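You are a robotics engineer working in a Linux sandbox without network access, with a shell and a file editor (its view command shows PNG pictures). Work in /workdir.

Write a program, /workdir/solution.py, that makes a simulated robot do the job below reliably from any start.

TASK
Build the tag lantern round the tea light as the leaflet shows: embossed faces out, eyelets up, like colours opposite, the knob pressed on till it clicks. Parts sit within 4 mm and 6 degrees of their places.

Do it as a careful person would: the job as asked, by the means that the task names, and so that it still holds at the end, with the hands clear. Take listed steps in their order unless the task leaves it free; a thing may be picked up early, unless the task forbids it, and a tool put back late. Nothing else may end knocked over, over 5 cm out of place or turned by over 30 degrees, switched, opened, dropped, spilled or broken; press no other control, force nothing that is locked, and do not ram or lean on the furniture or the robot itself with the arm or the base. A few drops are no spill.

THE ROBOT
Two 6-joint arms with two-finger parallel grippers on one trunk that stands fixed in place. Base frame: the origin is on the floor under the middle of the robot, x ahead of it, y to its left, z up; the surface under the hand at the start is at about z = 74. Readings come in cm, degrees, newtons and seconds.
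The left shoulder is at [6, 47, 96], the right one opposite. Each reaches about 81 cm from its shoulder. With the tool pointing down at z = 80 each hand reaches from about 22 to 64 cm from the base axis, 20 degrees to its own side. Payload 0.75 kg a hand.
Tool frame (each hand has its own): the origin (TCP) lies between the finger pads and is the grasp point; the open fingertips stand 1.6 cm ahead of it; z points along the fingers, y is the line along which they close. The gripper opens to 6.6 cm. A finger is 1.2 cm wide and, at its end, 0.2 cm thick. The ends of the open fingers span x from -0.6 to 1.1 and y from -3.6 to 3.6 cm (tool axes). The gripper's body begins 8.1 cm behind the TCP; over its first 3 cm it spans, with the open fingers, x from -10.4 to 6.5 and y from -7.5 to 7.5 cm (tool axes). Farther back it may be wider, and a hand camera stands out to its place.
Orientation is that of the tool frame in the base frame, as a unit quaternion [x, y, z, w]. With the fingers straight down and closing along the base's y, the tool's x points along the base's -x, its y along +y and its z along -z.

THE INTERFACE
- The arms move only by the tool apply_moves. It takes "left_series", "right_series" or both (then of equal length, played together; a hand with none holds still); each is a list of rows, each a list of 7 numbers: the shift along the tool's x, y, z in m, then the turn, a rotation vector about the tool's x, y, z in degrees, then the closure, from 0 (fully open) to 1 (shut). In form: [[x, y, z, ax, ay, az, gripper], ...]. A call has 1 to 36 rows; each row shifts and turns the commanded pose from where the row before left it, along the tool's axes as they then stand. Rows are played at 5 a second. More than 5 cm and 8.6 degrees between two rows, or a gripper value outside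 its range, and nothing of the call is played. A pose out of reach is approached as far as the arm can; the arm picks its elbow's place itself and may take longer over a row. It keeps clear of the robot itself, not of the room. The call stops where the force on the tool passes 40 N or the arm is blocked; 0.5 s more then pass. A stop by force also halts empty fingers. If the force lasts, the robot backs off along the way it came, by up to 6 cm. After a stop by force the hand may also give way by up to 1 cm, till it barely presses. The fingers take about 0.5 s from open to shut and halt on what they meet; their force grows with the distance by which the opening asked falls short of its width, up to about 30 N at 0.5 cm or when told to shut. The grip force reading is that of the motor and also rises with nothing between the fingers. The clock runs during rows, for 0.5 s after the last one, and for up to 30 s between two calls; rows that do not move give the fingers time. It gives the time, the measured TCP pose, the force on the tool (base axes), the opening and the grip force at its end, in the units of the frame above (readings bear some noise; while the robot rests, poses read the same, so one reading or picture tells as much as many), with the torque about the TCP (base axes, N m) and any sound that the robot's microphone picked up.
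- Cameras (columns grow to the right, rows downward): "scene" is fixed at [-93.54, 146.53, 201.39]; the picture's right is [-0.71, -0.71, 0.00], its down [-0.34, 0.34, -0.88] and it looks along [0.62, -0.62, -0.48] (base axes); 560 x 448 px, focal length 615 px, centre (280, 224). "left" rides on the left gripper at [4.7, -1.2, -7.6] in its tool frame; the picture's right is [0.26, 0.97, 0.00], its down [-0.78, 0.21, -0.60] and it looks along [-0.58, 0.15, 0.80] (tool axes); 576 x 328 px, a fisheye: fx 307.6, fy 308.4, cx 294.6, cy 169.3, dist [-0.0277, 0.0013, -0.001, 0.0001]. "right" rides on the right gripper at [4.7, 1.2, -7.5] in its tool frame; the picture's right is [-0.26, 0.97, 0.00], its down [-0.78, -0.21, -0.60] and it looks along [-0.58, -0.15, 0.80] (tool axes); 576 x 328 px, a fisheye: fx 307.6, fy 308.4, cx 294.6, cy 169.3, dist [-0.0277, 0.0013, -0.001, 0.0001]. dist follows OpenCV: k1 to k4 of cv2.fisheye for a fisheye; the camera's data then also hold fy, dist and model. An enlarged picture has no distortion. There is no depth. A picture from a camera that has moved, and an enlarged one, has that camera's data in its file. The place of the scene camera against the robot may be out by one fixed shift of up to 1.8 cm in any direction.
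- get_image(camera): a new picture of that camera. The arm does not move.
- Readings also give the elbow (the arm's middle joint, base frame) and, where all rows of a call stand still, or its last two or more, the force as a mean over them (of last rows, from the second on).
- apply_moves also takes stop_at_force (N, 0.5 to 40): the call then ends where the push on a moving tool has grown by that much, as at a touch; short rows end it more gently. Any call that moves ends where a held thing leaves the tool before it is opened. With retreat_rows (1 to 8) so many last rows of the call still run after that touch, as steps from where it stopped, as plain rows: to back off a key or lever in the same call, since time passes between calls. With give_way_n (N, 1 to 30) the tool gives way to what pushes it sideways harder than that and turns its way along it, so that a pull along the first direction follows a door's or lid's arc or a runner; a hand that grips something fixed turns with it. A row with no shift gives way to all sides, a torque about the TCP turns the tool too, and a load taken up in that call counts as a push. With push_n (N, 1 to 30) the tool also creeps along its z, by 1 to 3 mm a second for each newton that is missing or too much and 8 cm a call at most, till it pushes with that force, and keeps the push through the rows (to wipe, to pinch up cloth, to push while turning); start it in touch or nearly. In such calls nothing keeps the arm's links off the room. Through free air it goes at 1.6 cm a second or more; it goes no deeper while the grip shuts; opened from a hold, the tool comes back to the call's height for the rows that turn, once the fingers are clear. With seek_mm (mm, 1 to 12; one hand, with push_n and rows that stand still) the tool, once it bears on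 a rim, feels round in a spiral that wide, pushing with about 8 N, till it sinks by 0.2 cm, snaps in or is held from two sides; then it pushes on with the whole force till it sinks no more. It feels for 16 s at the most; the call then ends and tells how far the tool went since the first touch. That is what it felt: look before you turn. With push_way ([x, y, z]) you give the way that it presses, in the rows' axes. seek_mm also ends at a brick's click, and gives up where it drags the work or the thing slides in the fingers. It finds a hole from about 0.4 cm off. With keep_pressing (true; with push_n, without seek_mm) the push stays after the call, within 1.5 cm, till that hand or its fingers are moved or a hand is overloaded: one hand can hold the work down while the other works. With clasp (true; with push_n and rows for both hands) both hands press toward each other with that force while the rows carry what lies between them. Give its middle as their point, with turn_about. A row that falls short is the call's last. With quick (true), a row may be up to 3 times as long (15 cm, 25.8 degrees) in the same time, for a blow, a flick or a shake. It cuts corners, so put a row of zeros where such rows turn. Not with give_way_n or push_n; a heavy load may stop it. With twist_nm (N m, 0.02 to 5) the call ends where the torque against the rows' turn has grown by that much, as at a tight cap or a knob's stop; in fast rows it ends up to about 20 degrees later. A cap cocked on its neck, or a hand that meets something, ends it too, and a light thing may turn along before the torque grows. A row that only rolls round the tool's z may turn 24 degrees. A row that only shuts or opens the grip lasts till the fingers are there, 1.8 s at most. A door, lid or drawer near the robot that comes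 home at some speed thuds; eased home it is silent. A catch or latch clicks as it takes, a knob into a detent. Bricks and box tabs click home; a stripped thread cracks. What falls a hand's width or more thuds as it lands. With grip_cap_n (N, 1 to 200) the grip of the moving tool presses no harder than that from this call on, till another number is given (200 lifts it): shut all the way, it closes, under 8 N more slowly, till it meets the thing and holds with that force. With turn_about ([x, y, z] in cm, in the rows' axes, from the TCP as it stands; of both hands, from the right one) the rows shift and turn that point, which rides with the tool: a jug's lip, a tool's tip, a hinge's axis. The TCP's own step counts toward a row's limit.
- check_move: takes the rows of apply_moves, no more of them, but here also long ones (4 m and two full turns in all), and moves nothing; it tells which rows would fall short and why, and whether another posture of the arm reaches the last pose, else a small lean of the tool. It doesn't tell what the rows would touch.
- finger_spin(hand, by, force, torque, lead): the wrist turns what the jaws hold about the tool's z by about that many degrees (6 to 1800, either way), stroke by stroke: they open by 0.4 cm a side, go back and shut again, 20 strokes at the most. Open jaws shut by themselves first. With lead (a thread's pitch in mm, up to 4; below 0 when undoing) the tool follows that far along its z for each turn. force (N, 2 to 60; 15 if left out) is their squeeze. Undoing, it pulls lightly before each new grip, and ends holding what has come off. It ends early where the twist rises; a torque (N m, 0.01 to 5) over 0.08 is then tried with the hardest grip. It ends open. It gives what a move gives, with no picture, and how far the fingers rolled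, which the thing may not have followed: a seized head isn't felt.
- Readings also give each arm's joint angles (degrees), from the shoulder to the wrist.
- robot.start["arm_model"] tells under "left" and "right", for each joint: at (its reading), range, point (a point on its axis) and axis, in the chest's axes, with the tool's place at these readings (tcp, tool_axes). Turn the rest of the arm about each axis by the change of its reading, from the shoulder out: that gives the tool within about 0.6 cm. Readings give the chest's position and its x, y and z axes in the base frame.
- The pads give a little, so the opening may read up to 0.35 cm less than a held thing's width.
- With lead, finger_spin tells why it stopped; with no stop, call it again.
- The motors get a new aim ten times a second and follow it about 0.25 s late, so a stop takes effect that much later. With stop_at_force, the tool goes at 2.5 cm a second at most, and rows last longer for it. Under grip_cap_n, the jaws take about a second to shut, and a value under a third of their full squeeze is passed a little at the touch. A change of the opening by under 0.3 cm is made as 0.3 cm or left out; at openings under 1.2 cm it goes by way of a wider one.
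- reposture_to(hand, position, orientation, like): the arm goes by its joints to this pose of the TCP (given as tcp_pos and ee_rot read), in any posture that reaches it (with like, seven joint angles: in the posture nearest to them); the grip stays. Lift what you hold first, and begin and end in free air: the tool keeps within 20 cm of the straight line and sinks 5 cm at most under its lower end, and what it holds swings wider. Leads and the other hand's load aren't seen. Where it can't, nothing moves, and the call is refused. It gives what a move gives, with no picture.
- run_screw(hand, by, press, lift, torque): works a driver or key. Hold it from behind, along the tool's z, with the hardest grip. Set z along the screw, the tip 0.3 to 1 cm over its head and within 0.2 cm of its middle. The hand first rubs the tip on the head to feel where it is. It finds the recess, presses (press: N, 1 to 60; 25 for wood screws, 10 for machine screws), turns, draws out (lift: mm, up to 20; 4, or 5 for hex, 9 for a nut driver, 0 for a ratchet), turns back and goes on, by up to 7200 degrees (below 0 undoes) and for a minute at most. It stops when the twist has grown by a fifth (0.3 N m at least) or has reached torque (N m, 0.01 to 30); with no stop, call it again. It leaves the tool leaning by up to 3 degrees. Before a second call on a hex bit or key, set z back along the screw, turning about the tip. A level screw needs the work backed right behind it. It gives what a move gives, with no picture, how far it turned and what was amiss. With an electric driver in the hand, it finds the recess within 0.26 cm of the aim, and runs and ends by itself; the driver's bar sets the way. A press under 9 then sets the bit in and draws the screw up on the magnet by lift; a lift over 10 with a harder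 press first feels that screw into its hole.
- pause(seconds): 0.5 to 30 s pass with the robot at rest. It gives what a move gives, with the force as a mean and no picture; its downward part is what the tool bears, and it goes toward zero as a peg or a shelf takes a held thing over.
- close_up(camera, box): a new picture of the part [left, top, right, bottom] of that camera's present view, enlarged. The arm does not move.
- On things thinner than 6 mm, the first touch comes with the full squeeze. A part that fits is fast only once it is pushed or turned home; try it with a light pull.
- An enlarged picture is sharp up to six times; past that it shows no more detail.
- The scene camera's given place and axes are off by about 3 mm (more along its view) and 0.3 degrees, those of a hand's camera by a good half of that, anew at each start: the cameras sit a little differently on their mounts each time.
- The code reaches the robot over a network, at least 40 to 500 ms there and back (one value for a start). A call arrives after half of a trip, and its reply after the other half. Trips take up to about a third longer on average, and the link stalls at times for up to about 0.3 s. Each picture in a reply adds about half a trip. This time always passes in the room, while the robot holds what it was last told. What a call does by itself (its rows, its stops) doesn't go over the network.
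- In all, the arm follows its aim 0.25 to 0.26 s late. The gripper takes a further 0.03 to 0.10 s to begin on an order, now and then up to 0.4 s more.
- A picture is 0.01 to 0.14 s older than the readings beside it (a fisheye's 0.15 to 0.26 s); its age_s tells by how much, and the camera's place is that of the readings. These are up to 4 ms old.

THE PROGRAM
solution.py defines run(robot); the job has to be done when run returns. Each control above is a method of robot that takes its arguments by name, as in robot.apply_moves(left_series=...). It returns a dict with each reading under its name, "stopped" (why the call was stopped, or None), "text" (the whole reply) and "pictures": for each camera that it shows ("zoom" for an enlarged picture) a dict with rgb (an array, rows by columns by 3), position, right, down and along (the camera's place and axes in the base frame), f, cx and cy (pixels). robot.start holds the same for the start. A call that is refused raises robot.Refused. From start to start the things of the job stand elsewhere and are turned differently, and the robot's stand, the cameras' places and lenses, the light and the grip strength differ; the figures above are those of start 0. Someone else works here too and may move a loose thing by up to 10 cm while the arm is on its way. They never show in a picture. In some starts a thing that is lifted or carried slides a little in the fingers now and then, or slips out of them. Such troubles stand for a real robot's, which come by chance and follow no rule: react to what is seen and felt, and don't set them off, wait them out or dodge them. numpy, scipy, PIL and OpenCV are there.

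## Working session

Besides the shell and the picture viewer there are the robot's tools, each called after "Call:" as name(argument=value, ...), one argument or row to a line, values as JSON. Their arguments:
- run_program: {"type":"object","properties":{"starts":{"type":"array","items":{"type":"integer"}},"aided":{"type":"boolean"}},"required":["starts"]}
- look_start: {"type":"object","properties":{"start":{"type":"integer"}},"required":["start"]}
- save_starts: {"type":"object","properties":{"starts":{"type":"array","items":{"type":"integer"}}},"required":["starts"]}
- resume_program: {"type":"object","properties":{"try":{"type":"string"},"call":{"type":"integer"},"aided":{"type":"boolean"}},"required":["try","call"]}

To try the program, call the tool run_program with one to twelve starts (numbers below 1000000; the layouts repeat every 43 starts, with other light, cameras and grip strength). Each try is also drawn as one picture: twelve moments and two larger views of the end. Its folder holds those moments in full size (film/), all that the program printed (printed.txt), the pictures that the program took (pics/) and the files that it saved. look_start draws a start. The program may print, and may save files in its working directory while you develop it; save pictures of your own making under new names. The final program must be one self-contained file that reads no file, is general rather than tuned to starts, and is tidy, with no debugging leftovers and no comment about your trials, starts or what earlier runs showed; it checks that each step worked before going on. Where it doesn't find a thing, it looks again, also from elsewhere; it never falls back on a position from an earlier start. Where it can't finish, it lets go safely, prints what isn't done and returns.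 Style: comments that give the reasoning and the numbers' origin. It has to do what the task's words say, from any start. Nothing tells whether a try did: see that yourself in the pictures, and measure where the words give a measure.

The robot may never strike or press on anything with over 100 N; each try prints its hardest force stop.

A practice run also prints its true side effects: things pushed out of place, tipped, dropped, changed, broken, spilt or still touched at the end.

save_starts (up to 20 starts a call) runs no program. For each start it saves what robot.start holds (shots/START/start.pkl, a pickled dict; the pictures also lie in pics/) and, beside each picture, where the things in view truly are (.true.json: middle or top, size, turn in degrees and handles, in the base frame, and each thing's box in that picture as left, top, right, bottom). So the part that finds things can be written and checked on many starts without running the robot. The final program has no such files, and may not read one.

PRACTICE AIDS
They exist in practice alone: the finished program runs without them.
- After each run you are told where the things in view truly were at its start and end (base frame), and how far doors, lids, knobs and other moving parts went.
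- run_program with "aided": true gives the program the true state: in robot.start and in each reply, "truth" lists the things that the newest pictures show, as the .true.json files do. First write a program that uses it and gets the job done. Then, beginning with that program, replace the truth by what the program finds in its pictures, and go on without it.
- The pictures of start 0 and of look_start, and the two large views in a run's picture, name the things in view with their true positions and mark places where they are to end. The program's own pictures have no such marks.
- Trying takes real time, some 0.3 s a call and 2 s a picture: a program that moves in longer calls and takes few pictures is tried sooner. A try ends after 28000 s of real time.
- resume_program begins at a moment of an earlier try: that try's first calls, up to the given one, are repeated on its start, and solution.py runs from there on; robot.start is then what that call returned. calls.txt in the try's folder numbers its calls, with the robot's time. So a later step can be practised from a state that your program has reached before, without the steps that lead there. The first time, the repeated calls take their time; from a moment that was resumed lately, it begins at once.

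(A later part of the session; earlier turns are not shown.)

```bash
cd /workdir && cat src/p70_build.py src/p80_run.py
```

```text
# ======================================================================================
# Building the lantern.
# ======================================================================================

# How a part goes in. `low` are its points that enter first and `depth` is how far they go below the
# rim; it counts as in once it is within `slack` of that. The other hand watches at `slant` from the
# vertical. Afterwards the part has `play` (cm and degrees, as a body's doubt) in its seat.
Joint = collections.namedtuple("Joint", "grips low depth slack slant play")
TAG_JOINT = Joint(tag_grips, box_corners((0,), (-2.7, 2.7), (0,)), POST_LENGTH - SOCKET_DEPTH, 0.45, 55,
                  (0.04, 0.06, 0.02, 0.4, 0.3, 0.5))
JOINTS = {
    TEA_LIGHT: Joint(tea_light_grips, circle(1.9, 0, sides=4), RECESS_DEPTH, 0.33, 60, (0.05, 0.05, 0.02, 0.3, 0.3, 0)),
    POST: Joint(post_grips, square(0.8, 0), SOCKET_DEPTH, 0.7, 58, (0.02, 0.02, 0.02, 0.5, 0.5, 0.7)),
    PINK_TAG: TAG_JOINT,
    TEAL_TAG: TAG_JOINT,
    FRAME: Joint(frame_grips, np.array(CORNERS), PIN_LENGTH, 0.35, 70, (0.15, 0.15, 0.03, 0.3, 0.3, 1.0)),
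    ROOF: Joint(roof_grips, square(2.1, -SPIGOT_DEPTH), SPIGOT_DEPTH, 0.4, 70, (0.15, 0.15, 0.03, 0.3, 0.3, 1.5)),
    KNOB: Joint(knob_grips, np.array([[0, 0, -1.1]]), PIN_LENGTH, 0.4, 75, (0.03, 0.03, 0.1, 0.5, 0.5, 0)),
}

# These go in by one corner: drawn in, it finds the hole even when 2 mm off, and pushed to the wall
# it guides the rest. Waypoints are (that corner's height over the rim, inset, tilt).
FUNNELS = {
    TEA_LIGHT: [(0.3, 0.15, 10), (-0.18, 0.15, 10), (-0.2, -0.1, 10), (-0.45, -0.1, 2), (-0.7, 0, 0)],
    POST: [(0.3, 0.25, 8), (-0.25, 0.25, 8), (-0.3, -0.1, 8), (-0.6, -0.12, 5), (-1.1, -0.12, 1), (-1.9, -0.1, 0)],
    ROOF: [(0.3, 0.25, 4), (-0.2, 0.25, 4), (-0.25, -0.1, 4), (-0.6, -0.1, 1), (-1.25, 0, 0)],
}


def clear_height(part):
    """How far over its seat a part is 1.1 cm clear of the rim, or for a tag, of the posts' pins."""
    return JOINTS[part.shape].depth + 1.1 + PIN_LENGTH * (part.name == "tag")


class Builder(Hands):
    def build(self):
        self.survey()
        self.bring_foot_near()
        self.set_tea_light()
        self.set_posts()
        self.set_tags()
        self.set_frame()
        self.set_roof()
        self.set_knob()

    def undone(self):
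        needed = collections.Counter({"tea light": 1, "post": 4, "tag": 4, "frame": 1, "roof": 1, "knob": 1})
        missing = needed - collections.Counter(part.name for part in self.built)
        return [f"{name} ({count} to go)" for name, count in missing.items()] + ["the knob's click"]

    def clear_hands(self):
        """Parks both hands; what one still holds is first laid down on a free spot."""
        for arm in sorted((self.right, self.left), key=lambda arm: arm.held is None):
            for step in (self.put_down, self.park):
                try:
                    step(arm)
                except Trouble as trouble:
                    print(f"Clearing the {arm.side} hand: {trouble}.")

    def building_place(self, without=()):
        """Where both arms reach every side of the lantern: near the table's front, a little to the
        right, since the right arm must stand upright over the tags. The way there must be free."""
        foot = self.foot
        others = [body for body in self.things if body not in (foot, *without)]
        front = max(35.0, self.table_front + 6)
        places = [foot.T] + [upright((front + dx, y, foot.at[2]), yaw_of(foot.T) + wrap(yaw - yaw_of(foot.T), 90))
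                             for dx, y, yaw in itertools.product((0, 2, 4, 7, 10), range(-8, 5), (-5, 10, 25))]

        def cost(T):
            x = max(T[0, 3], front)
            return (((x - front) / 2.5) ** 2 + ((T[1, 3] + 6 + 0.4 * (x - 35)) / 3) ** 2
                    + (wrap(yaw_of(T) - 10, 90) / 15) ** 2 - 0.7 * (T is foot.T))

        return next((T for T in sorted(places, key=cost) if self.foot_can_slide(T, others)), foot.T)

    def foot_can_slide(self, goal, others):
        """Whether the foot passes these things with 1 cm to spare, or as much as it has now."""
        others = [(body.shape, body.world) for body in others]
        need = min(1.0, self.room([(FOOT, self.foot.T)], others, -9) - 0.1)
        way = [between(self.foot.T, goal, part) for part in np.linspace(1, 0.1, 10)]
        return all(self.room([(FOOT, T)], others, need) >= need for T in way)

    def clear_site(self):
        """Lays aside the loose parts that keep the foot more than 1.5 cm from its best place."""
        loose = {self.roof: self.right, self.tea_light: self.left, self.frame: self.left}
        best = self.building_place(loose)

        def is_aside(part):
            return not self.worker.held and self.foot_can_slide(best, [part])

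        for part, arm in loose.items():
            if np.linalg.norm(difference(self.building_place(), best)[:2]) > 1.5 and not is_aside(part):
                if self.knob not in self.things:  # nothing may be laid on it
                    with contextlib.suppress(Trouble):
                        self.find(self.right, self.knob)
                self.keep_trying(arm, part, lambda: is_aside(part) or self.lay_anew(arm, part, [Body(best)]))

    def bring_foot_near(self):
        foot = self.foot
        for _ in range(5):
            self.clear_site()
            goal = self.building_place()
            if goal is foot.T:
                return
            seats = [(4 * (1 - part), between(foot.T, goal, part)) for part in (1, 0.5)]
            for arm in (self.right, self.left):
                plan = self.plan(arm, foot, foot_grips(), lambda _: seats, 4)
                if plan:
                    break
            else:
                return
            grip, width, seat = plan
            self.park(self.other(arm))
            try:
                self.take(arm, foot, grip, width)
                arm.line(seat @ grip, step=1.0, free=False)
                self.let_go(arm)
            except Trouble as trouble:
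                print(f"foot: {trouble}; looking again")
                arm.release()
                self.back_off(arm)
            self.find_lantern(arm)

    def find_lantern(self, arm):
        """Looks where the foot now stands, with all that is built on it; it always lies flat on the table."""
        foot, look = self.foot, LOOKS[FOOT]
        believed = foot.T = upright([*foot.at[:2], TABLE_Z + FOOT_HEIGHT], yaw_of(foot.T))
        foot.doubt = np.array([1.0, 1.0, 0, 0, 0, 6])
        height = outline(*self.built)[:, 2].max() - foot.at[2]
        round_about = [(make_blocks(((-13, 13), (-13, 13), (-3, height))), believed)]
        for swing in (0, 30, -30):
            azimuth = bearing(foot.at - arm.shoulder) + swing
            self.travel(arm, self.viewpoint(arm, outline(foot), 27 + height / 2, 42, [azimuth], round_about))
            overview = self.overview(arm)
            score = patches([overview], look.test, look.width, [look.height])
            for place in [foot.at[:2]] + peaks(score * around(foot.at, 16), 2):
                view, hand = self.picture(arm, outline(*self.built) + [*(place - foot.at[:2]), 0], 3), arm.hand.T
                starts = [upright([*place, believed[2, 3]], yaw_of(believed) + yaw) for yaw in range(-30, 46, 15)]
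                best_of(foot, starts, lambda: Fit([view], self.landmarks, [foot]).search(1.3).run().support()[0])
                if Fit([view], self.landmarks, [foot, arm.hand]).run().merit(20, 60) > ENOUGH_SUPPORT:
                    foot.T = foot.T @ upright((0, 0, 0), -90 * round(wrap(yaw_of(foot.T) - yaw_of(believed)) / 90))
                    return
                foot.T, arm.hand.T = believed, hand
        raise Lost(foot)

    def set_tea_light(self):
        self.fit(self.left, self.tea_light, self.foot, spun(pose(-RECESS_DEPTH * UP), 20), [self.foot])

    def set_posts(self):
        """The far sockets come first, so that no post stands in the hand's way."""
        shoulder = self.left.shoulder
        sockets = sorted(CORNERS, key=lambda corner: -np.linalg.norm(apply(self.foot.T, corner) - shoulder))
        for corner in sockets:
            seats = spun(pose(corner - SOCKET_DEPTH * UP), 90)
            # Posts that were stood aside go first. One that is far off may suit only a nearer socket.
            spare = sorted((post for post in self.posts if post not in self.built),
                           key=lambda post: (post.parent is not None, post.at[1]))
            post = next((post for post in spare if self.plan_fitting(self.left, post, self.foot, seats)), spare[0])
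            self.fit(self.left, post, self.foot, seats, [self.foot])

    def set_tags(self):
        """Pink first, as in the leaflet. The second of a colour goes opposite the first."""
        sides = [0, 90, 180, 270]
        for kind in (PINK_TAG, TEAL_TAG):
            allowed = sides
            pair = [tag for tag in self.tags if tag.shape is kind]
            for tag in sorted(pair, key=lambda tag: -np.linalg.norm(tag.at - self.right.shoulder)):
                if tag not in self.built:
                    seats = [upright(PITCH * heading(side), side) for side in allowed]
                    self.fit(self.right, tag, self.foot, seats, self.posts)
                side = round(yaw_of(tag.T) / 90) % 4 * 90
                sides, allowed = [other for other in sides if other != side], [(side + 180) % 360]

    def set_frame(self):
        self.fit(self.left, self.frame, self.foot, spun(pose((POST_LENGTH - SOCKET_DEPTH) * UP), 90), self.posts)

    def set_roof(self):
        self.fit(self.right, self.roof, self.frame, spun(pose(FRAME_HEIGHT * UP), 90), [self.frame])

    def set_knob(self):
        self.forget(self.knob)  # with the tags gone, it shows better which end has the hole
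        self.fit(self.right, self.knob, self.roof, spun(pose((CUPOLA_TOP + 1.1) * UP), 30), [self.roof])
        for _ in range(5):
            if self.link.clicked:
                return
            try:
                self.press_knob(self.right)
            except Trouble as trouble:
                print(f"knob: {trouble}; trying again")
                self.back_off(self.right)
        if not self.link.clicked:
            raise Trouble("the knob is on its pin but has not clicked")

    def press_knob(self, arm):
        """With the shut fingertips, since between them it would slide at about the 15 N that it needs.
        The push grows by some 1.5 N a step, until the click or well short of the robot's 40 N limit."""
        knob, top = self.knob, apply(self.knob.world, 1.1 * UP)
        toward = min(range(-180, 180, 30), key=lambda way: abs(wrap(way - bearing(top - arm.shoulder))))
        self.park(self.other(arm))
        self.travel(arm, tips(top + 3.5 * UP, toward, 0))
        arm.grip(0)
        for height in (1.0, 0.4):
            fit = Fit(self.pictures(arm, outline(knob)), self.landmarks + [knob], [arm.hand]).search(2).run()
            if fit.support(self.roof)[0] < 0.4:
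                raise Lost(self.roof)
            arm.correct(arm.hand.T)
            arm.line(tips(top + height * UP, toward, 0))
        arm.settle(tips(top + 0.4 * UP, toward, 0), 0.12)
        arm.line(tips(top - 0.2 * UP, toward, 0), step=0.3, free=False)
        joints = arm.joints()
        for depth in np.arange(0.8, 6.5, 0.3):
            stopped = arm.bear_down(joints, depth)["stopped"]
            slid = np.linalg.norm(difference(arm.pose(), arm.pose(joints))[:2]) > 0.5
            if self.link.clicked or stopped or slid or arm.reading("contact_force")[2] > 33:
                break
        arm.bear_down(arm.joints(), 0)
        arm.line(shifted(arm.pose(), 4 * UP), step=0.8, free=False)

    def fit(self, arm, part, parent, seats, base):
        """Brings a part to one of its `seats`, which are given in the frame of the `parent`."""
        self.keep_trying(arm, part, lambda: self.place(arm, part, parent, seats, base))

    def keep_trying(self, arm, part, step):
        """Repeats a step with a part, which lies on this arm's side, until it tells that it has worked."""
        trouble, self.stale, self.laid = None, [], []
        for _ in range(12):
            try:
                if trouble:
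                    self.recover(part, trouble)
                trouble = None
                if part not in self.things:
                    self.find(arm, part)
                if step():
                    return
            except Trouble as new:
                print(f"{part.name}: {new}; trying again")
                trouble = new
        raise Trouble(f"the {part.name} could not be put in its place")

    def place(self, usual, part, parent, seats, base):
        """One go at it, from wherever the part is, and by the other arm if the usual one can't;
        tells whether the part then sits in its seat."""
        joint, self.link.clicked = JOINTS[part.shape], False
        arms = self.free_arms(usual)
        for arm in arms:
            plan = self.plan_fitting(arm, part, parent, seats)
            if plan:
                break
        else:
            self.make_way(arms[0], part, parent, seats)
            return False
        grip, width, chosen = plan
        seat = Body(inverse(parent.world) @ chosen, parent=parent)
        self.park(self.other(arm))
        if not arm.held:
            self.take(arm, part, grip, width)
            self.lift(arm)
        self.insert(arm, joint, seat, [body for body in base if np.linalg.norm((body.at - seat.at)[:2]) < 5])
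        self.let_go(arm)
        part.attach(parent)
        if not (self.link.clicked or self.confirm(arm, part, seat)):
            return False
        part.T, part.doubt, self.seats[part] = seat.T, np.array(joint.play, float), seat.T
        self.built.append(part)
        return True

    def plan_fitting(self, arm, part, parent, seats, without=()):
        offers = [(0, parent.world @ seat) for seat in seats]
        return self.plan(arm, part, JOINTS[part.shape].grips(), lambda _: offers, clear_height(part) + 1.6, without)

    def make_way(self, arm, part, parent, seats):
        """No grip suits both ends of the way. If spare posts are in the hand's way they are stood
        aside, so that the leaflet's order is kept; else the part itself is laid anew."""
        spare = [post for post in self.posts if post in self.things and post not in self.built + [part]]
        for count in range(1, 0 if arm.held else 4):
            for posts in itertools.combinations(spare, count):
                if self.plan_fitting(arm, part, parent, seats, posts):
                    return self.lay_anew(self.left, posts[0], [part] + [post for post in spare if post is not posts[0]])
        self.lay_anew(arm, part)

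    def recover(self, part, trouble):
        """Backs off, lays down what is held in vain, and looks for whatever was lost."""
        lost, arm = trouble.part if isinstance(trouble, Lost) else None, self.worker
        if isinstance(trouble, Slipped):
            self.link.call("pause", seconds=3)  # it may still roll
        self.stale.append(self.last_look)
        self.park(self.other(arm))
        self.back_off(arm)
        if arm.held is not part:
            self.put_down(arm)
        if lost is self.foot:
            self.park(arm)
            self.find_lantern(self.other(arm))
        elif lost in self.posts and lost in self.built:
            self.park(arm)
            self.right_post(self.other(arm), lost)
        elif lost and lost is arm.held:
            self.find_in_hand(arm)
        elif lost in self.things:
            self.forget(lost)
            self.find(arm, lost)

    def check_post(self, post, views):
        """A tag that is drawn out may drag a post up by 1 cm, where it leans by some 8 degrees and sticks."""
        if Fit(views, [post], [post]).support()[0] > 0.6:
            return
        seat, play = self.seats[post], post.doubt
        post.doubt = np.array([0.05, 0.05, 0.4, 1.5, 1.5, 1])
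        starts = [pose(seat[:3, 3] + 0.8 * UP, turn(5 * heading(way)) @ seat[:3, :3]) for way in range(0, 360, 45)]
        share = best_of(post, starts, lambda: Fit(views, [post], [post]).search().polish().merit(50, 100))
        post.doubt = play
        if share > 0.6 and post.T[2, 3] > seat[2, 3] + 0.4:
            raise Lost(post, "sticks aslant in its socket")
        post.T = seat

    def right_post(self, arm, post):
        """The shut fingertips stroke it upright, so that it drops back; they stop 1.5 mm short of where it belongs."""
        seat, leaning = self.foot.world @ self.seats[post], POST_LENGTH * post.world[:3, 2] * [1, 1, 0]
        strokes = []
        for toward, lean in itertools.product(range(0, 360, 30), (0, 15, 30)):
            end = tips(apply(seat, (POST_LENGTH - 0.6) * UP), toward, lean)
            while gap_between(make_hand(0), end, POST, seat) < 0.15:
                end = shifted(end, 0.05 * heading(bearing(leaning)))
            start = shifted(end, leaning + 2 * unit(leaning))
            strokes.append((lean / 30, [(start, 0), (end, 0)], start, end))
        stroke, opening = self.choose(arm, strokes, self.obstacles(arm, [post])), arm.reading("opening")
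        if stroke is None:
            raise Trouble("the leaning post is out of reach")
        arm.grip(0)
        self.travel(arm, stroke[0])
        arm.line(*stroke[::-1], step=0.3, free=False)
        post.T = self.seats[post]
        self.park(arm)
        arm.grip(opening)

    def aim(self, seat, base):
        """The seat's pose; posts lean a little in their sockets, and what goes on them must follow their tops."""
        posts = [post for post in base if post.shape is POST]
        if not posts:
            return seat.world
        tops = np.array([apply(post.T, POST_LENGTH * UP)[:2] for post in posts]) @ [1, 1j]
        sockets = np.array([PITCH * np.sign(post.T[:2, 3]) for post in posts]) @ [1, 1j]
        shift, yaw = tops.mean() - sockets.mean(), np.angle(np.vdot(sockets - sockets.mean(), tops - tops.mean()))
        R = turn([0, 0, yaw / RAD]) @ seat.T[:3, :3]
        return self.foot.world @ pose(seat.T[:3, 3] + [shift.real, shift.imag, 0], R)

    def insert(self, arm, joint, seat, base):
        """Measures the held part over its seat and puts it in; after a miss it lifts it and measures anew."""
        part = arm.held
        focus = self.focus(part, seat, joint)
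        clear = clear_height(part)

        def station(height):
            return arm.carrying(self.aim(seat, base) @ pose(height * UP))

        self.travel(arm, station(clear + 1.3))
        arm.line(station(clear))
        # The watching hand must see what the other can't: a tag's face and edge, the knob along the closing line.
        azimuths = {"tag": yaw_of(seat.world) + np.array([45, 135, -45, -135]),
                    "knob": bearing(station(0)[:3, 1]) + np.array([0, 180])}.get(part.name)
        stations = [station(height) for height in (0, joint.depth, clear + 3)] + self.funnel(arm, joint, seat)[:2]
        self.watch(arm, focus, joint.slant, azimuths, stations)
        for misses in range(8):
            if azimuths is None and misses in (2, 4, 6):  # a view measures poorly along its own line, so try another
                with contextlib.suppress(Trouble):
                    last = bearing(seat.at - self.other(arm).camera.at)
                    self.watch(arm, focus, joint.slant, [last - 35, last + 35], stations)
            views = self.measure(arm, base, focus).views
            for body in base:
                if body.shape is POST:
                    self.check_post(body, views)
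            try:
                if self.enter(arm, joint, seat, base, focus, misses):
                    return
            except Slipped:
                return  # it may have dropped right in; the pictures will tell
            arm.line(shifted(arm.pose(), (clear - 0.5 - self.height(part, seat)) * UP), step=0.4, free=False)
        raise Trouble(f"the {part.name} won't go in")

    def height(self, part, seat):
        return part.at[2] - seat.at[2]

    def enter(self, arm, joint, seat, base, focus, misses):
        """One try at the last centimetres; tells whether the part went down into its seat."""
        if arm.held.shape in FUNNELS:
            return self.ease_in(arm, joint, seat, base, focus, misses)
        return (self.slide_in if arm.held.name == "tag" else self.lower_on)(arm, joint, seat, base, focus)

    def first_corner(self, arm, joint, seat):
        """The corner toward the shoulder goes in first: that tilt brings the wrist nearer."""
        return min(joint.low.round(6), key=lambda point: np.linalg.norm(apply(seat.world, point) - arm.shoulder))

    def funnel(self, arm, joint, seat, misses=0):
        """The tool's poses for a part that goes in by a corner. The joints' friction may swallow
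        the push to the wall, so that grows by 0.7 mm with each miss."""
        low, more = self.first_corner(arm, joint, seat), 0.07 * min(misses, 3)
        return [arm.carrying(entering(seat.world, low, joint.depth + over, inset - more * (inset < 0), tilt))
                for over, inset, tilt in FUNNELS.get(arm.held.shape, [])]

    def ease_in(self, arm, joint, seat, base, focus, misses):
        """Measures the part again once it is tilted over the rim, and leads it down the funnel."""
        part = arm.held
        arm.line(self.funnel(arm, joint, seat)[0])
        self.measure(arm, base, focus)
        first, *rest = self.funnel(arm, joint, seat, misses)
        arm.settle(first, 0.05, point=apply(arm.pads.T @ part.T, self.first_corner(arm, joint, seat)))
        arm.line(*rest, step=0.25, free=False)
        return self.height(part, seat) < joint.slack

    def pass_rim(self, arm, joint, seat, base, focus, within, depth):
        """Lines the part up over the rim, measures it again from there, and dips it `depth` deep."""
        def rim():
            return self.aim(seat, base) @ pose(joint.depth * UP)

        arm.line(arm.carrying(shifted(rim(), max(0.4, self.height(arm.held, seat) - joint.depth - 0.5) * UP)))
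        arm.line(arm.carrying(shifted(rim(), 0.3 * UP)), free=False)
        self.measure(arm, base, focus)
        if not self.line_up(arm, rim(), joint.low, within):
            return False
        self.dip(arm, self.height(arm.held, seat) - joint.depth + depth)
        short = self.height(arm.held, seat) - joint.depth + depth
        if depth / 2 < short < depth - 0.15:
            self.dip(arm, short + 0.3)  # 3 mm more, or 2 N: it follows if only the shoulder's friction held it back
        return joint.depth - self.height(arm.held, seat) > depth / 2

    def slide_in(self, arm, joint, seat, base, focus):
        """A tag has 0.6 mm to spare across its grooves and 1 mm along, and is checked twice on its way.
        With a corner on a post it would swing in the fingers, which shows right after the dip. Beside a
        groove it can still go down by splaying the posts, and would wedge 1 cm over the foot; 7 cm in,
        such posts stand 5 mm too far apart at the top, and still have play in their sockets."""
        tag = arm.held

        def runs_true():
            self.measure(arm, base, focus, pushed=True)
            tops = np.array([apply(inverse(tag.world) @ post.world, (POST_LENGTH - 1) * UP)[:2] for post in base])
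            return tilt_of(tag.world) < 4 and np.abs(tops[:, 0]).max() < 0.22 and np.ptp(tops[:, 1]) < 2 * PITCH + 0.31

        if not (self.pass_rim(arm, joint, seat, base, focus, (0.035, 0.08), 0.8) and runs_true()):
            return False
        heights = joint.depth - np.array([1.6, 2.4, 3.3, 4.4, 5.6, 7])
        arm.creep(*[arm.carrying(seat.world @ pose(height * UP)) for height in heights])
        if not runs_true():
            return False
        arm.line(arm.carrying(seat.world @ pose(0.1 * UP)), step=0.4, free=False)
        return self.height(tag, seat) < joint.slack + 0.2

    def lower_on(self, arm, joint, seat, base, focus):
        """The pins' cones find the frame's holes from 2.5 mm off, the knob's from 1.3 mm. A part that
        comes to rest on a tip is nudged a few times, too lightly to shift the lantern."""
        part = arm.held
        self.pass_rim(arm, joint, seat, base, focus, (0.05, 0.05), 0.5)
        for _ in range(5):
            if self.height(part, seat) < joint.depth - 0.25:
                arm.line(arm.carrying(self.aim(seat, base) @ pose(-0.15 * UP)), step=0.25, free=False)
                break
            arm.line(arm.carrying(self.aim(seat, base) @ pose((joint.depth - 0.4) * UP)), free=False)
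        return self.height(part, seat) < joint.slack or self.link.clicked

    def focus(self, part, seat, joint):
        """Points round the rim that the part must pass."""
        rim = joint.low[0, 2] + joint.depth
        halves = {"tag": (0.8, 3.9), "frame": (3.9, 3.9), "roof": (4.0, 4.0), "tea light": (2.2, 2.2)}
        x, y = (np.linspace(-half, half, int(half) + 2) for half in halves.get(part.name, (1.4, 1.4)))
        return apply(seat.world, box_corners(x, y, (rim + 0.05, rim + 2.2)))

    def confirm(self, arm, part, seat):
        """Whether the part, let go, sits in its seat: that explains the pictures as well as any pose
        near by, or else the best pose is within 3 mm and 4 degrees of it."""
        other, points, shares = self.other(arm), outline(part), []
        views = self.side_views(other, points) + self.pictures(arm, points)
        Fit(views, self.landmarks, [arm.hand]).run()
        for T, doubt in ((seat.T, JOINTS[part.shape].play), (part.T, (0.25, 0.25, 0.25, 2.5, 2.5, 2.5))):
            part.T, part.doubt = T, np.array(doubt, float)
            Fit(views, [part], [part]).run()
            shares.append(Fit(views, self.landmarks + [part], [part, arm.hand, other.hand]).polish().support(part)[0])
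        if max(shares) < 0.35:
            raise Lost(part)
        # Of a tag in its grooves only the top shows well, and that but to 6 mm. One that has
        # missed a groove is 9 mm aside (half a post and half a tag), or wedged 1 cm too high.
        is_tag = part.name == "tag"
        top = pose(TAG_HEIGHT * UP * is_tag)
        miss = inverse(seat.world @ top) @ part.world @ top
        miss[2, 3] = max(miss[2, 3], 0)  # it can't have sunk into its seat
        askew = max(tilt_of(miss) * (not is_tag), abs(yaw_of(miss)) * (part.shape not in (TEA_LIGHT, KNOB)))
        near = np.linalg.norm(miss[:3, 3]) < 0.3 + 0.35 * is_tag and askew < 4
        return near or shares[0] > max(0.6, 0.95 * shares[1])


def run(robot):
    builder = Builder(robot)
    try:
        builder.build()
        print("The lantern is built.")
    except Exception as trouble:  # whatever it is, the hands must still let go and come clear
        print(f"Stopped: {trouble}. Not done: {', '.join(builder.undone())}.")
    builder.clear_hands()
```

Call:
run_program(
  starts=[594,609,610,611,612,613,614,615,616,617,618,619],
)

```text
start 594: the program ran to its end; ended at 1227 s after 697 calls; force stops 0; side effects: none; picture: runs/056_start594/film.png
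truly, at the start (base frame, cm): lantern foot middle [53.0, 1.7, 75.1], turned -7.0 degrees; battery tea light middle [48.5, 21.5, 76.6], turned -44.0 degrees; grooved post middle [56.1, 32.9, 81.5], turned -96.0 degrees; grooved post middle [55.5, 27.0, 81.5], turned -96.0 degrees; grooved post middle [54.9, 21.0, 81.5], turned -96.0 degrees; grooved post middle [54.3, 15.0, 81.5], turned -96.0 degrees; pink pierced tag middle [48.0, -20.2, 80.2], turned -91.0 degrees; teal pierced tag middle [47.9, -31.2, 80.2], turned -91.0 degrees; pink pierced tag middle [53.9, -31.3, 80.2], turned -91.0 degrees; teal pierced tag middle [54.0, -20.3, 80.2], turned -91.0 degrees; lantern top frame middle [46.0, 31.7, 76.1], turned -24.0 degrees; copper roof middle [34.7, -15.2, 77.5], turned 159.0 degrees; roof knob middle [48.4, -37.1, 75.9], turned 85.0 degrees; lantern tag board middle [44.0, -25.7, 75.5], turned -91.0 degrees; lantern post board middle [46.7, 24.8, 75.1], turned -96.0 degrees
truly, at the end (base frame, cm): lantern foot middle [34.8, -5.6, 75.1], turned 9.0 degrees; battery tea light middle [34.9, -5.7, 77.5], turned -36.0 degrees; grooved post middle [31.2, -3.0, 81.3], turned -171.0 degrees; grooved post middle [37.4, -2.0, 81.3], turned -171.0 degrees; grooved post middle [32.2, -9.2, 81.3], turned -171.0 degrees; grooved post middle [38.4, -8.2, 81.3], turned -171.0 degrees; teal pierced tag middle [35.3, -8.7, 81.6], turned 9.0 degrees; pink pierced tag middle [31.7, -6.1, 81.6], turned -81.0 degrees; teal pierced tag middle [34.3, -2.4, 81.6], turned -171.0 degrees; lantern top frame middle [34.9, -5.6, 87.7], turned -171.0 degrees; copper roof middle [46.8, -53.6, 76.2], turned -85.0 degrees; roof knob middle [47.9, -37.3, 75.9], turned 86.0 degrees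; lantern tag board middle [43.4, -25.8, 75.5], turned -91.0 degrees; lantern post board middle [46.0, 24.8, 75.1], turned -96.0 degrees
roof: the roof has slipped out of the fingers; trying again
roof: no grip on the roof is free and within reach; trying again
roof: no grip on the roof is free and within reach; trying again
roof: no grip on the roof is free and within reach; trying again
roof: no grip on the roof is free and within reach; trying again
roof: no grip on the roof is free and within reach; trying again
roof: no grip on the roof is free and within reach; trying again
roof: no grip on the roof is free and within reach; trying again
roof: no grip on the roof is free and within reach; trying again
roof: no grip on the roof is free and within reach; trying again
roof: no grip on the roof is free and within reach; trying again
roof: no grip on the roof is free and within reach; trying again
Stopped: the roof could not be put in its place. Not done: roof (1 to go), knob (1 to go), the knob's click.

start 609: the program ran to its end; ended at 1265 s after 759 calls; force stops 0; side effects: none; picture: runs/056_start609/film.png
truly, at the start (base frame, cm): lantern foot middle [34.9, -2.2, 75.1], turned 35.0 degrees; battery tea light middle [47.2, 12.2, 76.3], turned -179.0 degrees; grooved post middle [48.5, 35.5, 81.5], turned -90.0 degrees; grooved post middle [48.5, 29.5, 81.5], turned -90.0 degrees; grooved post middle [48.5, 23.5, 81.5], turned -90.0 degrees; grooved post middle [48.5, 17.5, 81.5], turned -90.0 degrees; pink pierced tag middle [42.7, -21.2, 80.2], turned -86.0 degrees; teal pierced tag middle [43.4, -32.2, 80.2], turned -86.0 degrees; pink pierced tag middle [49.4, -31.8, 80.2], turned -86.0 degrees; teal pierced tag middle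 [48.7, -20.8, 80.2], turned -86.0 degrees; lantern top frame middle [41.2, 39.7, 75.5], turned 94.0 degrees; copper roof middle [33.6, -16.3, 77.5], turned 112.0 degrees; roof knob middle [35.1, -29.4, 75.9], turned 141.0 degrees; lantern tag board middle [39.1, -27.0, 75.5], turned -86.0 degrees; lantern post board middle [40.0, 26.5, 75.1], turned -90.0 degrees; lantern leaflet middle [71.4, -2.6, 87.3], turned -76.0 degrees
truly, at the end (base frame, cm): lantern foot middle [34.6, -6.6, 75.1], turned 11.0 degrees; grooved post middle [31.0, -4.1, 81.3], turned 11.0 degrees; grooved post middle [37.2, -2.9, 81.3], turned -169.0 degrees; grooved post middle [32.1, -10.3, 81.3], turned -169.0 degrees; grooved post middle [38.3, -9.1, 81.3], turned -169.0 degrees; teal pierced tag middle [35.3, -9.8, 81.6], turned 11.0 degrees; pink pierced tag middle [31.6, -7.2, 81.6], turned -79.0 degrees; teal pierced tag middle [34.1, -3.5, 81.6], turned -169.0 degrees; lantern top frame middle [34.7, -6.7, 87.7], turned 10.0 degrees; copper roof middle [34.8, -6.7, 90.0], turned -170.0 degrees; roof knob middle [34.8, -6.7, 92.9], turned 120.0 degrees; lantern post board middle [39.8, 26.5, 75.1], turned -90.0 degrees; lantern tag board middle [38.9, -27.0, 75.5], turned -86.0 degrees
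The lantern is built.

start 610: the program ran to its end; ended at 1253 s after 816 calls; force stops 0; side effects: none; picture: runs/056_start610/film.png
truly, at the start (base frame, cm): lantern foot middle [42.7, -2.7, 75.1], turned -85.0 degrees; battery tea light middle [57.3, 16.8, 76.6], turned -106.0 degrees; grooved post middle [53.0, 32.0, 81.5], turned -90.0 degrees; grooved post middle [52.9, 26.0, 81.5], turned -90.0 degrees; grooved post middle [52.9, 20.0, 81.5], turned -90.0 degrees; grooved post middle [52.8, 14.0, 81.5], turned -90.0 degrees; pink pierced tag middle [49.7, -22.6, 80.2], turned -90.0 degrees; teal pierced tag middle [49.6, -33.6, 80.2], turned -90.0 degrees; pink pierced tag middle [55.6, -33.6, 80.2], turned -90.0 degrees; teal pierced tag middle [55.7, -22.6, 80.2], turned -90.0 degrees; lantern top frame middle [40.8, 32.3, 76.1], turned -109.0 degrees; copper roof middle [34.1, -16.4, 77.4], turned -83.0 degrees; roof knob middle [46.2, -32.1, 75.9], turned -11.0 degrees; lantern tag board middle [45.6, -28.0, 75.5], turned -90.0 degrees; lantern post board middle [44.4, 23.1, 75.1], turned -90.0 degrees
truly, at the end (base frame, cm): lantern foot middle [35.2, -4.7, 75.1], turned -80.0 degrees; grooved post middle [31.5, -2.1, 81.3], turned -170.0 degrees; grooved post middle [37.8, -1.0, 81.3], turned -170.0 degrees; grooved post middle [32.6, -8.4, 81.3], turned -80.0 degrees; grooved post middle [38.9, -7.3, 81.3], turned -170.0 degrees; teal pierced tag middle [34.7, -1.6, 81.6], turned -170.0 degrees; pink pierced tag middle [32.1, -5.2, 81.6], turned -80.0 degrees; teal pierced tag middle [35.8, -7.8, 81.6], turned 10.0 degrees; lantern top frame middle [35.3, -4.7, 87.7], turned -170.0 degrees; copper roof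 middle [35.2, -4.8, 90.0], turned -170.0 degrees; roof knob middle [35.2, -4.8, 92.9], turned 27.0 degrees; lantern tag board middle [45.5, -28.1, 75.5], turned -90.0 degrees; lantern post board middle [44.1, 23.1, 75.1], turned -90.0 degrees
The lantern is built.

start 611: the program ran to its end; ended at 1466 s after 751 calls; force stops 0; side effects: none; picture: runs/056_start611/film.png
truly, at the start (base frame, cm): lantern foot middle [51.5, -1.2, 75.1], turned -68.0 degrees; battery tea light middle [59.3, 32.2, 76.3], turned -37.0 degrees; grooved post middle [53.5, 35.5, 81.5], turned -90.0 degrees; grooved post middle [53.5, 29.5, 81.5], turned -90.0 degrees; grooved post middle [53.5, 23.5, 81.5], turned -90.0 degrees; grooved post middle [53.5, 17.5, 81.5], turned -90.0 degrees; pink pierced tag middle [49.0, -23.0, 80.2], turned -90.0 degrees; teal pierced tag middle [49.0, -34.0, 80.2], turned -90.0 degrees; pink pierced tag middle [55.0, -34.0, 80.2], turned -90.0 degrees; teal pierced tag middle [55.0, -23.0, 80.2], turned -90.0 degrees; lantern top frame middle [43.4, 38.0, 75.8], turned 144.0 degrees; copper roof middle [35.0, -16.7, 77.4], turned -156.0 degrees; roof knob middle [43.6, -29.7, 75.9], turned 143.0 degrees; lantern tag board middle [45.0, -28.5, 75.5], turned -90.0 degrees; lantern post board middle [45.0, 26.5, 75.1], turned -90.0 degrees
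truly, at the end (base frame, cm): lantern foot middle [35.3, -4.9, 75.1], turned -79.0 degrees; battery tea light middle [35.4, -4.9, 77.5], turned -25.0 degrees; grooved post middle [39.0, -7.4, 81.3], turned -79.0 degrees; grooved post middle [31.6, -2.4, 81.3], turned -169.0 degrees; grooved post middle [37.8, -1.2, 81.3], turned -169.0 degrees; grooved post middle [32.8, -8.6, 81.3], turned -169.0 degrees; teal pierced tag middle [34.8, -1.8, 81.6], turned -169.0 degrees; pink pierced tag middle [32.3, -5.5, 81.6], turned -79.0 degrees; teal pierced tag middle [36.0, -8.0, 81.6], turned 11.0 degrees; lantern top frame middle [35.4, -4.9, 87.7], turned 101.0 degrees; copper roof middle [35.5, -5.0, 90.0], turned -169.0 degrees; roof knob middle [35.5, -5.0, 92.9], turned 180.0 degrees; lantern tag board middle [44.9, -28.5, 75.5], turned -90.0 degrees; lantern post board middle [44.4, 26.5, 75.1], turned -89.0 degrees
The lantern is built.

start 612: the program ran to its end; ended at 1136 s after 707 calls; force stops 0; side effects: none; picture: runs/056_start612/film.png
truly, at the start (base frame, cm): lantern foot middle [38.7, -4.3, 75.1], turned 88.0 degrees; battery tea light middle [45.4, 23.1, 76.6], turned 59.0 degrees; grooved post middle [56.0, 34.8, 81.5], turned -86.0 degrees; grooved post middle [56.4, 28.8, 81.5], turned -86.0 degrees; grooved post middle [56.8, 22.9, 81.5], turned -86.0 degrees; grooved post middle [57.2, 16.9, 81.5], turned -86.0 degrees; pink pierced tag middle [49.0, -23.0, 80.2], turned -90.0 degrees; teal pierced tag middle [49.0, -34.0, 80.2], turned -90.0 degrees; pink pierced tag middle [55.0, -34.0, 80.2], turned -90.0 degrees; teal pierced tag middle [55.0, -23.0, 80.2], turned -90.0 degrees; lantern top frame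 middle [42.3, 37.7, 75.6], turned -155.0 degrees; copper roof middle [33.8, -32.2, 77.5], turned -159.0 degrees; roof knob middle [42.0, -48.1, 75.0], turned -7.0 degrees; lantern tag board middle [45.0, -28.5, 75.5], turned -90.0 degrees; lantern post board middle [48.1, 25.3, 75.1], turned -86.0 degrees; lantern leaflet middle [76.7, -5.0, 87.3], turned -92.0 degrees
truly, at the end (base frame, cm): lantern foot middle [36.5, -5.6, 75.1], turned 101.0 degrees; grooved post middle [32.8, -3.0, 81.3], turned -169.0 degrees; grooved post middle [39.0, -1.8, 81.3], turned -169.0 degrees; grooved post middle [34.0, -9.3, 81.3], turned -169.0 degrees; grooved post middle [40.2, -8.1, 81.3], turned -169.0 degrees; teal pierced tag middle [37.0, -8.6, 81.6], turned 11.0 degrees; pink pierced tag middle [33.4, -6.1, 81.6], turned -79.0 degrees; teal pierced tag middle [35.9, -2.4, 81.6], turned -169.0 degrees; lantern top frame middle [36.5, -5.6, 87.7], turned 101.0 degrees; copper roof middle [36.6, -5.6, 90.0], turned -170.0 degrees; roof knob middle [36.6, -5.6, 92.9], turned -160.0 degrees; lantern tag board middle [44.9, -28.5, 75.5], turned -90.0 degrees; lantern post board middle [48.0, 25.2, 75.1], turned -86.0 degrees
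The lantern is built.

start 613: the program ran to its end; ended at 1260 s after 736 calls; force stops 0; side effects: none; picture: runs/056_start613/film.png
truly, at the start (base frame, cm): lantern foot middle [51.2, -3.1, 75.1], turned -156.0 degrees; battery tea light middle [48.5, 17.7, 76.6], turned -167.0 degrees; grooved post middle [55.2, 29.8, 81.5], turned -94.0 degrees; grooved post middle [54.8, 23.8, 81.5], turned -94.0 degrees; grooved post middle [54.3, 17.8, 81.5], turned -94.0 degrees; grooved post middle [53.9, 11.8, 81.5], turned -94.0 degrees; pink pierced tag middle [48.4, -27.8, 80.2], turned -88.0 degrees; teal pierced tag middle [48.8, -38.8, 80.2], turned -88.0 degrees; pink pierced tag middle [54.8, -38.6, 80.2], turned -88.0 degrees; teal pierced tag middle [54.4, -27.6, 80.2], turned -88.0 degrees; lantern top frame middle [45.9, 32.1, 75.8], turned -20.0 degrees; copper roof middle [35.5, -19.6, 77.2], turned 76.0 degrees; roof knob middle [44.7, -42.3, 75.9], turned 135.0 degrees; lantern tag board middle [44.6, -33.5, 75.5], turned -88.0 degrees; inking leaflet middle [68.0, 86.0, 85.3], turned -90.0 degrees
truly, at the end (base frame, cm): lantern foot middle [35.2, -5.6, 75.1], turned -171.0 degrees; grooved post middle [31.6, -3.0, 81.3], turned -171.0 degrees; grooved post middle [37.8, -1.9, 81.3], turned -171.0 degrees; grooved post middle [32.6, -9.2, 81.3], turned -171.0 degrees; grooved post middle [38.8, -8.2, 81.3], turned -171.0 degrees; teal pierced tag middle [35.7, -8.7, 81.6], turned 9.0 degrees; pink pierced tag middle [32.1, -6.1, 81.6], turned -80.0 degrees; teal pierced tag middle [34.7, -2.5, 81.6], turned -170.0 degrees; lantern top frame middle [35.2, -5.6, 87.7], turned -80.0 degrees; copper roof middle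 [35.2, -5.7, 90.0], turned 10.0 degrees; roof knob middle [35.2, -5.7, 92.9], turned 169.0 degrees; lantern tag board middle [44.4, -33.5, 75.5], turned -88.0 degrees; lantern post board middle [45.8, 21.5, 75.1], turned -94.0 degrees
frame: the frame has slipped out of the fingers; trying again
The lantern is built.

start 614: the program ran to its end; ended at 1225 s after 779 calls; force stops 0; side effects: none; picture: runs/056_start614/film.png
truly, at the start (base frame, cm): lantern foot middle [43.4, -0.2, 75.1], turned 150.0 degrees; battery tea light middle [54.1, 40.8, 76.3], turned 133.0 degrees; grooved post middle [53.5, 35.5, 81.5], turned -90.0 degrees; grooved post middle [53.5, 29.5, 81.5], turned -90.0 degrees; grooved post middle [53.5, 23.5, 81.5], turned -90.0 degrees; grooved post middle [53.5, 17.5, 81.5], turned -90.0 degrees; pink pierced tag middle [48.3, -20.1, 80.2], turned -85.0 degrees; teal pierced tag middle [49.1, -31.1, 80.2], turned -85.0 degrees; pink pierced tag middle [55.1, -30.6, 80.2], turned -85.0 degrees; teal pierced tag middle [54.2, -19.6, 80.2], turned -85.0 degrees; lantern top frame middle [42.4, 36.7, 75.8], turned 17.0 degrees; copper roof middle [32.0, -22.0, 77.4], turned -107.0 degrees; roof knob middle [46.3, -35.7, 75.9], turned 43.0 degrees; lantern tag board middle [44.7, -25.9, 75.5], turned -85.0 degrees; lantern post board middle [45.0, 26.5, 75.1], turned -90.0 degrees
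truly, at the end (base frame, cm): lantern foot middle [35.5, -5.9, 75.1], turned -171.0 degrees; battery tea light middle [35.5, -5.9, 77.5], turned 114.0 degrees; grooved post middle [31.8, -3.2, 81.3], turned -171.0 degrees; grooved post middle [38.1, -2.2, 81.3], turned -171.0 degrees; grooved post middle [32.8, -9.5, 81.3], turned -171.0 degrees; grooved post middle [39.1, -8.5, 81.3], turned -171.0 degrees; teal pierced tag middle [36.0, -9.0, 81.6], turned 9.0 degrees; pink pierced tag middle [32.4, -6.4, 81.6], turned -81.0 degrees; teal pierced tag middle [35.0, -2.8, 81.6], turned -171.0 degrees; lantern top frame middle [35.5, -5.9, 87.7], turned 9.0 degrees; copper roof middle [35.5, -5.9, 90.0], turned -81.0 degrees; roof knob middle [35.5, -5.9, 92.9], turned 82.0 degrees; lantern post board middle [44.7, 26.4, 75.1], turned -91.0 degrees; lantern tag board middle [44.7, -25.9, 75.5], turned -86.0 degrees
tea light: the tea light isn't where it should be; trying again
The lantern is built.

start 615: the program ran to its end; ended at 1182 s after 705 calls; force stops 0; side effects: none; picture: runs/056_start615/film.png
truly, at the start (base frame, cm): lantern foot middle [51.8, -7.7, 75.1], turned 50.0 degrees; battery tea light middle [30.7, 28.4, 76.4], turned 61.0 degrees; grooved post middle [53.0, 26.4, 81.5], turned -91.0 degrees; grooved post middle [52.9, 20.4, 81.5], turned -91.0 degrees; grooved post middle [52.8, 14.4, 81.5], turned -91.0 degrees; grooved post middle [52.7, 8.4, 81.5], turned -91.0 degrees; pink pierced tag middle [48.4, -27.7, 80.2], turned -91.0 degrees; teal pierced tag middle [48.3, -38.7, 80.2], turned -91.0 degrees; pink pierced tag middle [54.3, -38.8, 80.2], turned -91.0 degrees; teal pierced tag middle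 [54.4, -27.8, 80.2], turned -91.0 degrees; lantern top frame middle [43.3, 28.0, 75.9], turned 51.0 degrees; copper roof middle [32.8, -32.6, 77.5], turned 88.0 degrees; roof knob middle [40.2, -41.3, 75.9], turned 143.0 degrees; lantern tag board middle [44.4, -33.2, 75.5], turned -91.0 degrees; lantern post board middle [44.3, 17.5, 75.1], turned -91.0 degrees
truly, at the end (base frame, cm): lantern foot middle [35.9, -6.9, 75.1], turned 11.0 degrees; battery tea light middle [35.9, -6.9, 77.5], turned -144.0 degrees; grooved post middle [32.2, -4.3, 81.3], turned -169.0 degrees; grooved post middle [38.4, -3.2, 81.3], turned -169.0 degrees; grooved post middle [33.4, -10.5, 81.3], turned -170.0 degrees; grooved post middle [39.6, -9.4, 81.3], turned -170.0 degrees; pink pierced tag middle [36.5, -9.9, 81.6], turned 11.0 degrees; pink pierced tag middle [35.3, -3.8, 81.6], turned -169.0 degrees; teal pierced tag middle [32.8, -7.4, 81.6], turned -79.0 degrees; lantern top frame middle [35.9, -6.9, 87.7], turned 101.0 degrees; copper roof middle [36.0, -6.9, 90.0], turned -169.0 degrees; roof knob middle [36.0, -6.9, 92.9], turned 176.0 degrees; lantern tag board middle [44.2, -33.2, 75.5], turned -91.0 degrees; lantern post board middle [44.0, 17.6, 75.1], turned -91.0 degrees
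knob: the knob isn't where it should be; trying again
The lantern is built.

start 616: the program ran to its end; ended at 1329 s after 763 calls; force stops 0; side effects: none; picture: runs/056_start616/film.png
truly, at the start (base frame, cm): lantern foot middle [44.6, 0.4, 75.1], turned -73.0 degrees; battery tea light middle [33.8, 32.6, 76.4], turned -16.0 degrees; grooved post middle [56.2, 34.4, 81.5], turned -93.0 degrees; grooved post middle [55.9, 28.4, 81.5], turned -93.0 degrees; grooved post middle [55.6, 22.4, 81.5], turned -93.0 degrees; grooved post middle [55.2, 16.4, 81.5], turned -93.0 degrees; pink pierced tag middle [49.8, -23.2, 80.2], turned -93.0 degrees; teal pierced tag middle [49.2, -34.2, 80.2], turned -93.0 degrees; pink pierced tag middle [55.2, -34.5, 80.2], turned -93.0 degrees; teal pierced tag middle [55.8, -23.5, 80.2], turned -93.0 degrees; lantern top frame middle [44.0, 34.4, 76.0], turned -17.0 degrees; copper roof middle [30.7, -34.3, 77.1], turned 101.0 degrees; roof knob middle [41.7, -39.6, 75.9], turned 121.0 degrees; lantern tag board middle [45.5, -28.5, 75.5], turned -93.0 degrees; lantern post board middle [47.2, 25.9, 75.1], turned -93.0 degrees; lantern leaflet middle [75.8, -9.0, 87.3], turned -92.0 degrees
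truly, at the end (base frame, cm): lantern foot middle [35.4, -6.6, 75.1], turned -78.0 degrees; grooved post middle [31.7, -4.2, 81.3], turned -168.0 degrees; grooved post middle [37.9, -2.9, 81.3], turned -168.0 degrees; grooved post middle [32.9, -10.4, 81.3], turned -168.0 degrees; grooved post middle [39.1, -9.1, 81.3], turned -168.0 degrees; teal pierced tag middle [36.1, -9.7, 81.6], turned 12.0 degrees; pink pierced tag middle [32.3, -7.3, 81.6], turned -78.0 degrees; teal pierced tag middle [34.8, -3.6, 81.6], turned -168.0 degrees; lantern top frame middle [35.4, -6.6, 87.7], turned -78.0 degrees; copper roof middle [35.5, -6.6, 90.0], turned 102.0 degrees; roof knob middle [35.5, -6.6, 92.9], turned 137.0 degrees; lantern tag board middle [45.3, -28.5, 75.5], turned -93.0 degrees; lantern post board middle [46.8, 25.7, 75.1], turned -93.0 degrees
frame: the frame has slipped out of the fingers; trying again
roof: the roof has slipped out of the fingers; trying again
The lantern is built.

start 617: the program ran to its end; ended at 1086 s after 647 calls; force stops 0; side effects: none; picture: runs/056_start617/film.png
truly, at the start (base frame, cm): lantern foot middle [42.8, -1.9, 75.1], turned 110.0 degrees; battery tea light middle [47.7, 21.7, 76.6], turned 59.0 degrees; grooved post middle [55.4, 34.9, 81.5], turned -90.0 degrees; grooved post middle [55.4, 28.9, 81.5], turned -90.0 degrees; grooved post middle [55.4, 22.9, 81.5], turned -90.0 degrees; grooved post middle [55.4, 16.9, 81.5], turned -90.0 degrees; pink pierced tag middle [49.2, -22.9, 80.2], turned -90.0 degrees; teal pierced tag middle [49.2, -33.9, 80.2], turned -90.0 degrees; pink pierced tag middle [55.2, -33.9, 80.2], turned -90.0 degrees; teal pierced tag middle [55.2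, -22.9, 80.2], turned -90.0 degrees; lantern top frame middle [46.9, 34.0, 76.0], turned 142.0 degrees; copper roof middle [30.8, -25.9, 77.1], turned -52.0 degrees; roof knob middle [46.2, -35.1, 75.9], turned -63.0 degrees; lantern tag board middle [45.2, -28.5, 75.5], turned -90.0 degrees; inking leaflet middle [68.1, 91.0, 85.3], turned -90.0 degrees
truly, at the end (base frame, cm): lantern foot middle [35.2, -6.1, 75.1], turned 100.0 degrees; grooved post middle [31.5, -3.5, 81.3], turned -170.0 degrees; grooved post middle [37.8, -2.5, 81.3], turned -171.0 degrees; grooved post middle [32.6, -9.8, 81.3], turned -171.0 degrees; grooved post middle [38.8, -8.7, 81.3], turned -171.0 degrees; teal pierced tag middle [35.8, -9.3, 81.6], turned 10.0 degrees; pink pierced tag middle [32.0, -6.6, 81.6], turned -80.0 degrees; lantern top frame middle [35.2, -6.2, 87.7], turned 99.0 degrees; copper roof middle [35.3, -6.2, 90.0], turned -81.0 degrees; roof knob middle [35.3, -6.2, 92.9], turned 7.0 degrees; lantern tag board middle [45.0, -28.5, 75.5], turned -90.0 degrees; lantern post board middle [46.6, 26.0, 75.1], turned -90.0 degrees
The lantern is built.

start 618: the program ran to its end; ended at 1279 s after 736 calls; force stops 0; side effects: none; picture: runs/056_start618/film.png
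truly, at the start (base frame, cm): lantern foot middle [53.0, -2.4, 75.1], turned 78.0 degrees; battery tea light middle [53.7, 12.2, 76.3], turned -167.0 degrees; grooved post middle [58.5, 35.5, 81.5], turned -90.0 degrees; grooved post middle [58.5, 29.5, 81.5], turned -90.0 degrees; grooved post middle [58.5, 23.5, 81.5], turned -90.0 degrees; grooved post middle [58.5, 17.5, 81.5], turned -90.0 degrees; pink pierced tag middle [53.5, -21.0, 80.2], turned -86.0 degrees; teal pierced tag middle [54.3, -32.0, 80.2], turned -86.0 degrees; pink pierced tag middle [60.3, -31.5, 80.2], turned -86.0 degrees; teal pierced tag middle [59.4, -20.6, 80.2], turned -86.0 degrees; lantern top frame middle [47.1, 34.2, 76.1], turned -143.0 degrees; copper roof middle [38.3, -26.3, 77.5], turned 8.0 degrees; roof knob middle [51.3, -29.9, 75.9], turned -10.0 degrees; lantern post board middle [50.0, 26.5, 75.1], turned -90.0 degrees; lantern tag board middle [49.9, -26.8, 75.5], turned -86.0 degrees; lantern leaflet middle [78.6, 1.3, 87.3], turned -94.0 degrees
truly, at the end (base frame, cm): lantern foot middle [36.2, -7.8, 75.1], turned 100.0 degrees; grooved post middle [32.5, -5.3, 81.3], turned -170.0 degrees; grooved post middle [38.7, -4.1, 81.3], turned -170.0 degrees; grooved post middle [33.7, -11.5, 81.3], turned -169.0 degrees; grooved post middle [39.8, -10.3, 81.3], turned -170.0 degrees; teal pierced tag middle [36.7, -10.9, 81.6], turned 11.0 degrees; pink pierced tag middle [33.1, -8.4, 81.6], turned -80.0 degrees; teal pierced tag middle [35.7, -4.7, 81.6], turned -170.0 degrees; lantern top frame middle [36.2, -7.8, 87.7], turned -79.0 degrees; copper roof middle [36.3, -7.8, 90.0], turned 10.0 degrees; roof knob middle [36.3, -7.8, 92.9], turned 58.0 degrees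; lantern tag board middle [49.9, -26.8, 75.5], turned -86.0 degrees; lantern post board middle [49.8, 26.4, 75.1], turned -90.0 degrees
frame: the frame has slipped out of the fingers; trying again
The lantern is built.

start 619: the program ran to its end; ended at 898 s after 589 calls; force stops 0; side effects: none; picture: runs/056_start619/film.png
truly, at the start (base frame, cm): lantern foot middle [53.3, -3.3, 75.1], turned -138.0 degrees; battery tea light middle [34.7, 16.4, 76.6], turned -161.0 degrees; grooved post middle [57.0, 28.0, 81.5], turned -94.0 degrees; grooved post middle [56.6, 22.0, 81.5], turned -94.0 degrees; grooved post middle [56.1, 16.0, 81.5], turned -94.0 degrees; grooved post middle [55.7, 10.1, 81.5], turned -94.0 degrees; pink pierced tag middle [47.6, -27.5, 80.2], turned -89.0 degrees; teal pierced tag middle [47.8, -38.5, 80.2], turned -89.0 degrees; pink pierced tag middle [53.8, -38.3, 80.2], turned -89.0 degrees; teal pierced tag middle [53.6, -27.3, 80.2], turned -89.0 degrees; lantern top frame middle [41.8, 31.9, 75.8], turned 30.0 degrees; copper roof middle [36.8, -46.1, 77.4], turned 138.0 degrees; roof knob middle [44.1, -36.1, 75.9], turned -70.0 degrees; lantern tag board middle [43.7, -33.0, 75.5], turned -89.0 degrees; lantern post board middle [47.9, 19.7, 75.1], turned -94.0 degrees
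truly, at the end (base frame, cm): lantern foot middle [35.0, -6.2, 75.1], turned -169.0 degrees; grooved post middle [31.3, -3.6, 81.3], turned -169.0 degrees; grooved post middle [37.5, -2.5, 81.3], turned -169.0 degrees; grooved post middle [32.5, -9.8, 81.3], turned -169.0 degrees; grooved post middle [38.7, -8.7, 81.3], turned -170.0 degrees; pink pierced tag middle [38.1, -5.5, 81.6], turned 102.0 degrees; teal pierced tag middle [35.6, -9.3, 81.6], turned 10.0 degrees; pink pierced tag middle [31.9, -6.8, 81.6], turned -79.0 degrees; teal pierced tag middle [34.4, -3.1, 81.6], turned -169.0 degrees; lantern top frame middle [44.4, 41.0, 74.5], turned 25.0 degrees; copper roof middle [36.7, -46.1, 77.4], turned 138.0 degrees; roof knob middle [43.9, -36.1, 75.9], turned -70.0 degrees; lantern tag board middle [43.6, -33.0, 75.5], turned -89.0 degrees; lantern post board middle [47.6, 19.7, 75.1], turned -94.0 degrees
frame: the frame isn't where it should be; trying again
frame: no grip on the frame is free and within reach; trying again
frame: no grip on the frame is free and within reach; trying again
frame: no grip on the frame is free and within reach; trying again
frame: no grip on the frame is free and within reach; trying again
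frame: no grip on the frame is free and within reach; trying again
frame: no grip on the frame is free and within reach; trying again
frame: no grip on the frame is free and within reach; trying again
frame: no grip on the frame is free and within reach; trying again
frame: no grip on the frame is free and within reach; trying again
frame: no grip on the frame is free and within reach; trying again
frame: no grip on the frame is free and within reach; trying again
Stopped: the frame could not be put in its place. Not done: frame (1 to go), roof (1 to go), knob (1 to go), the knob's click.
```

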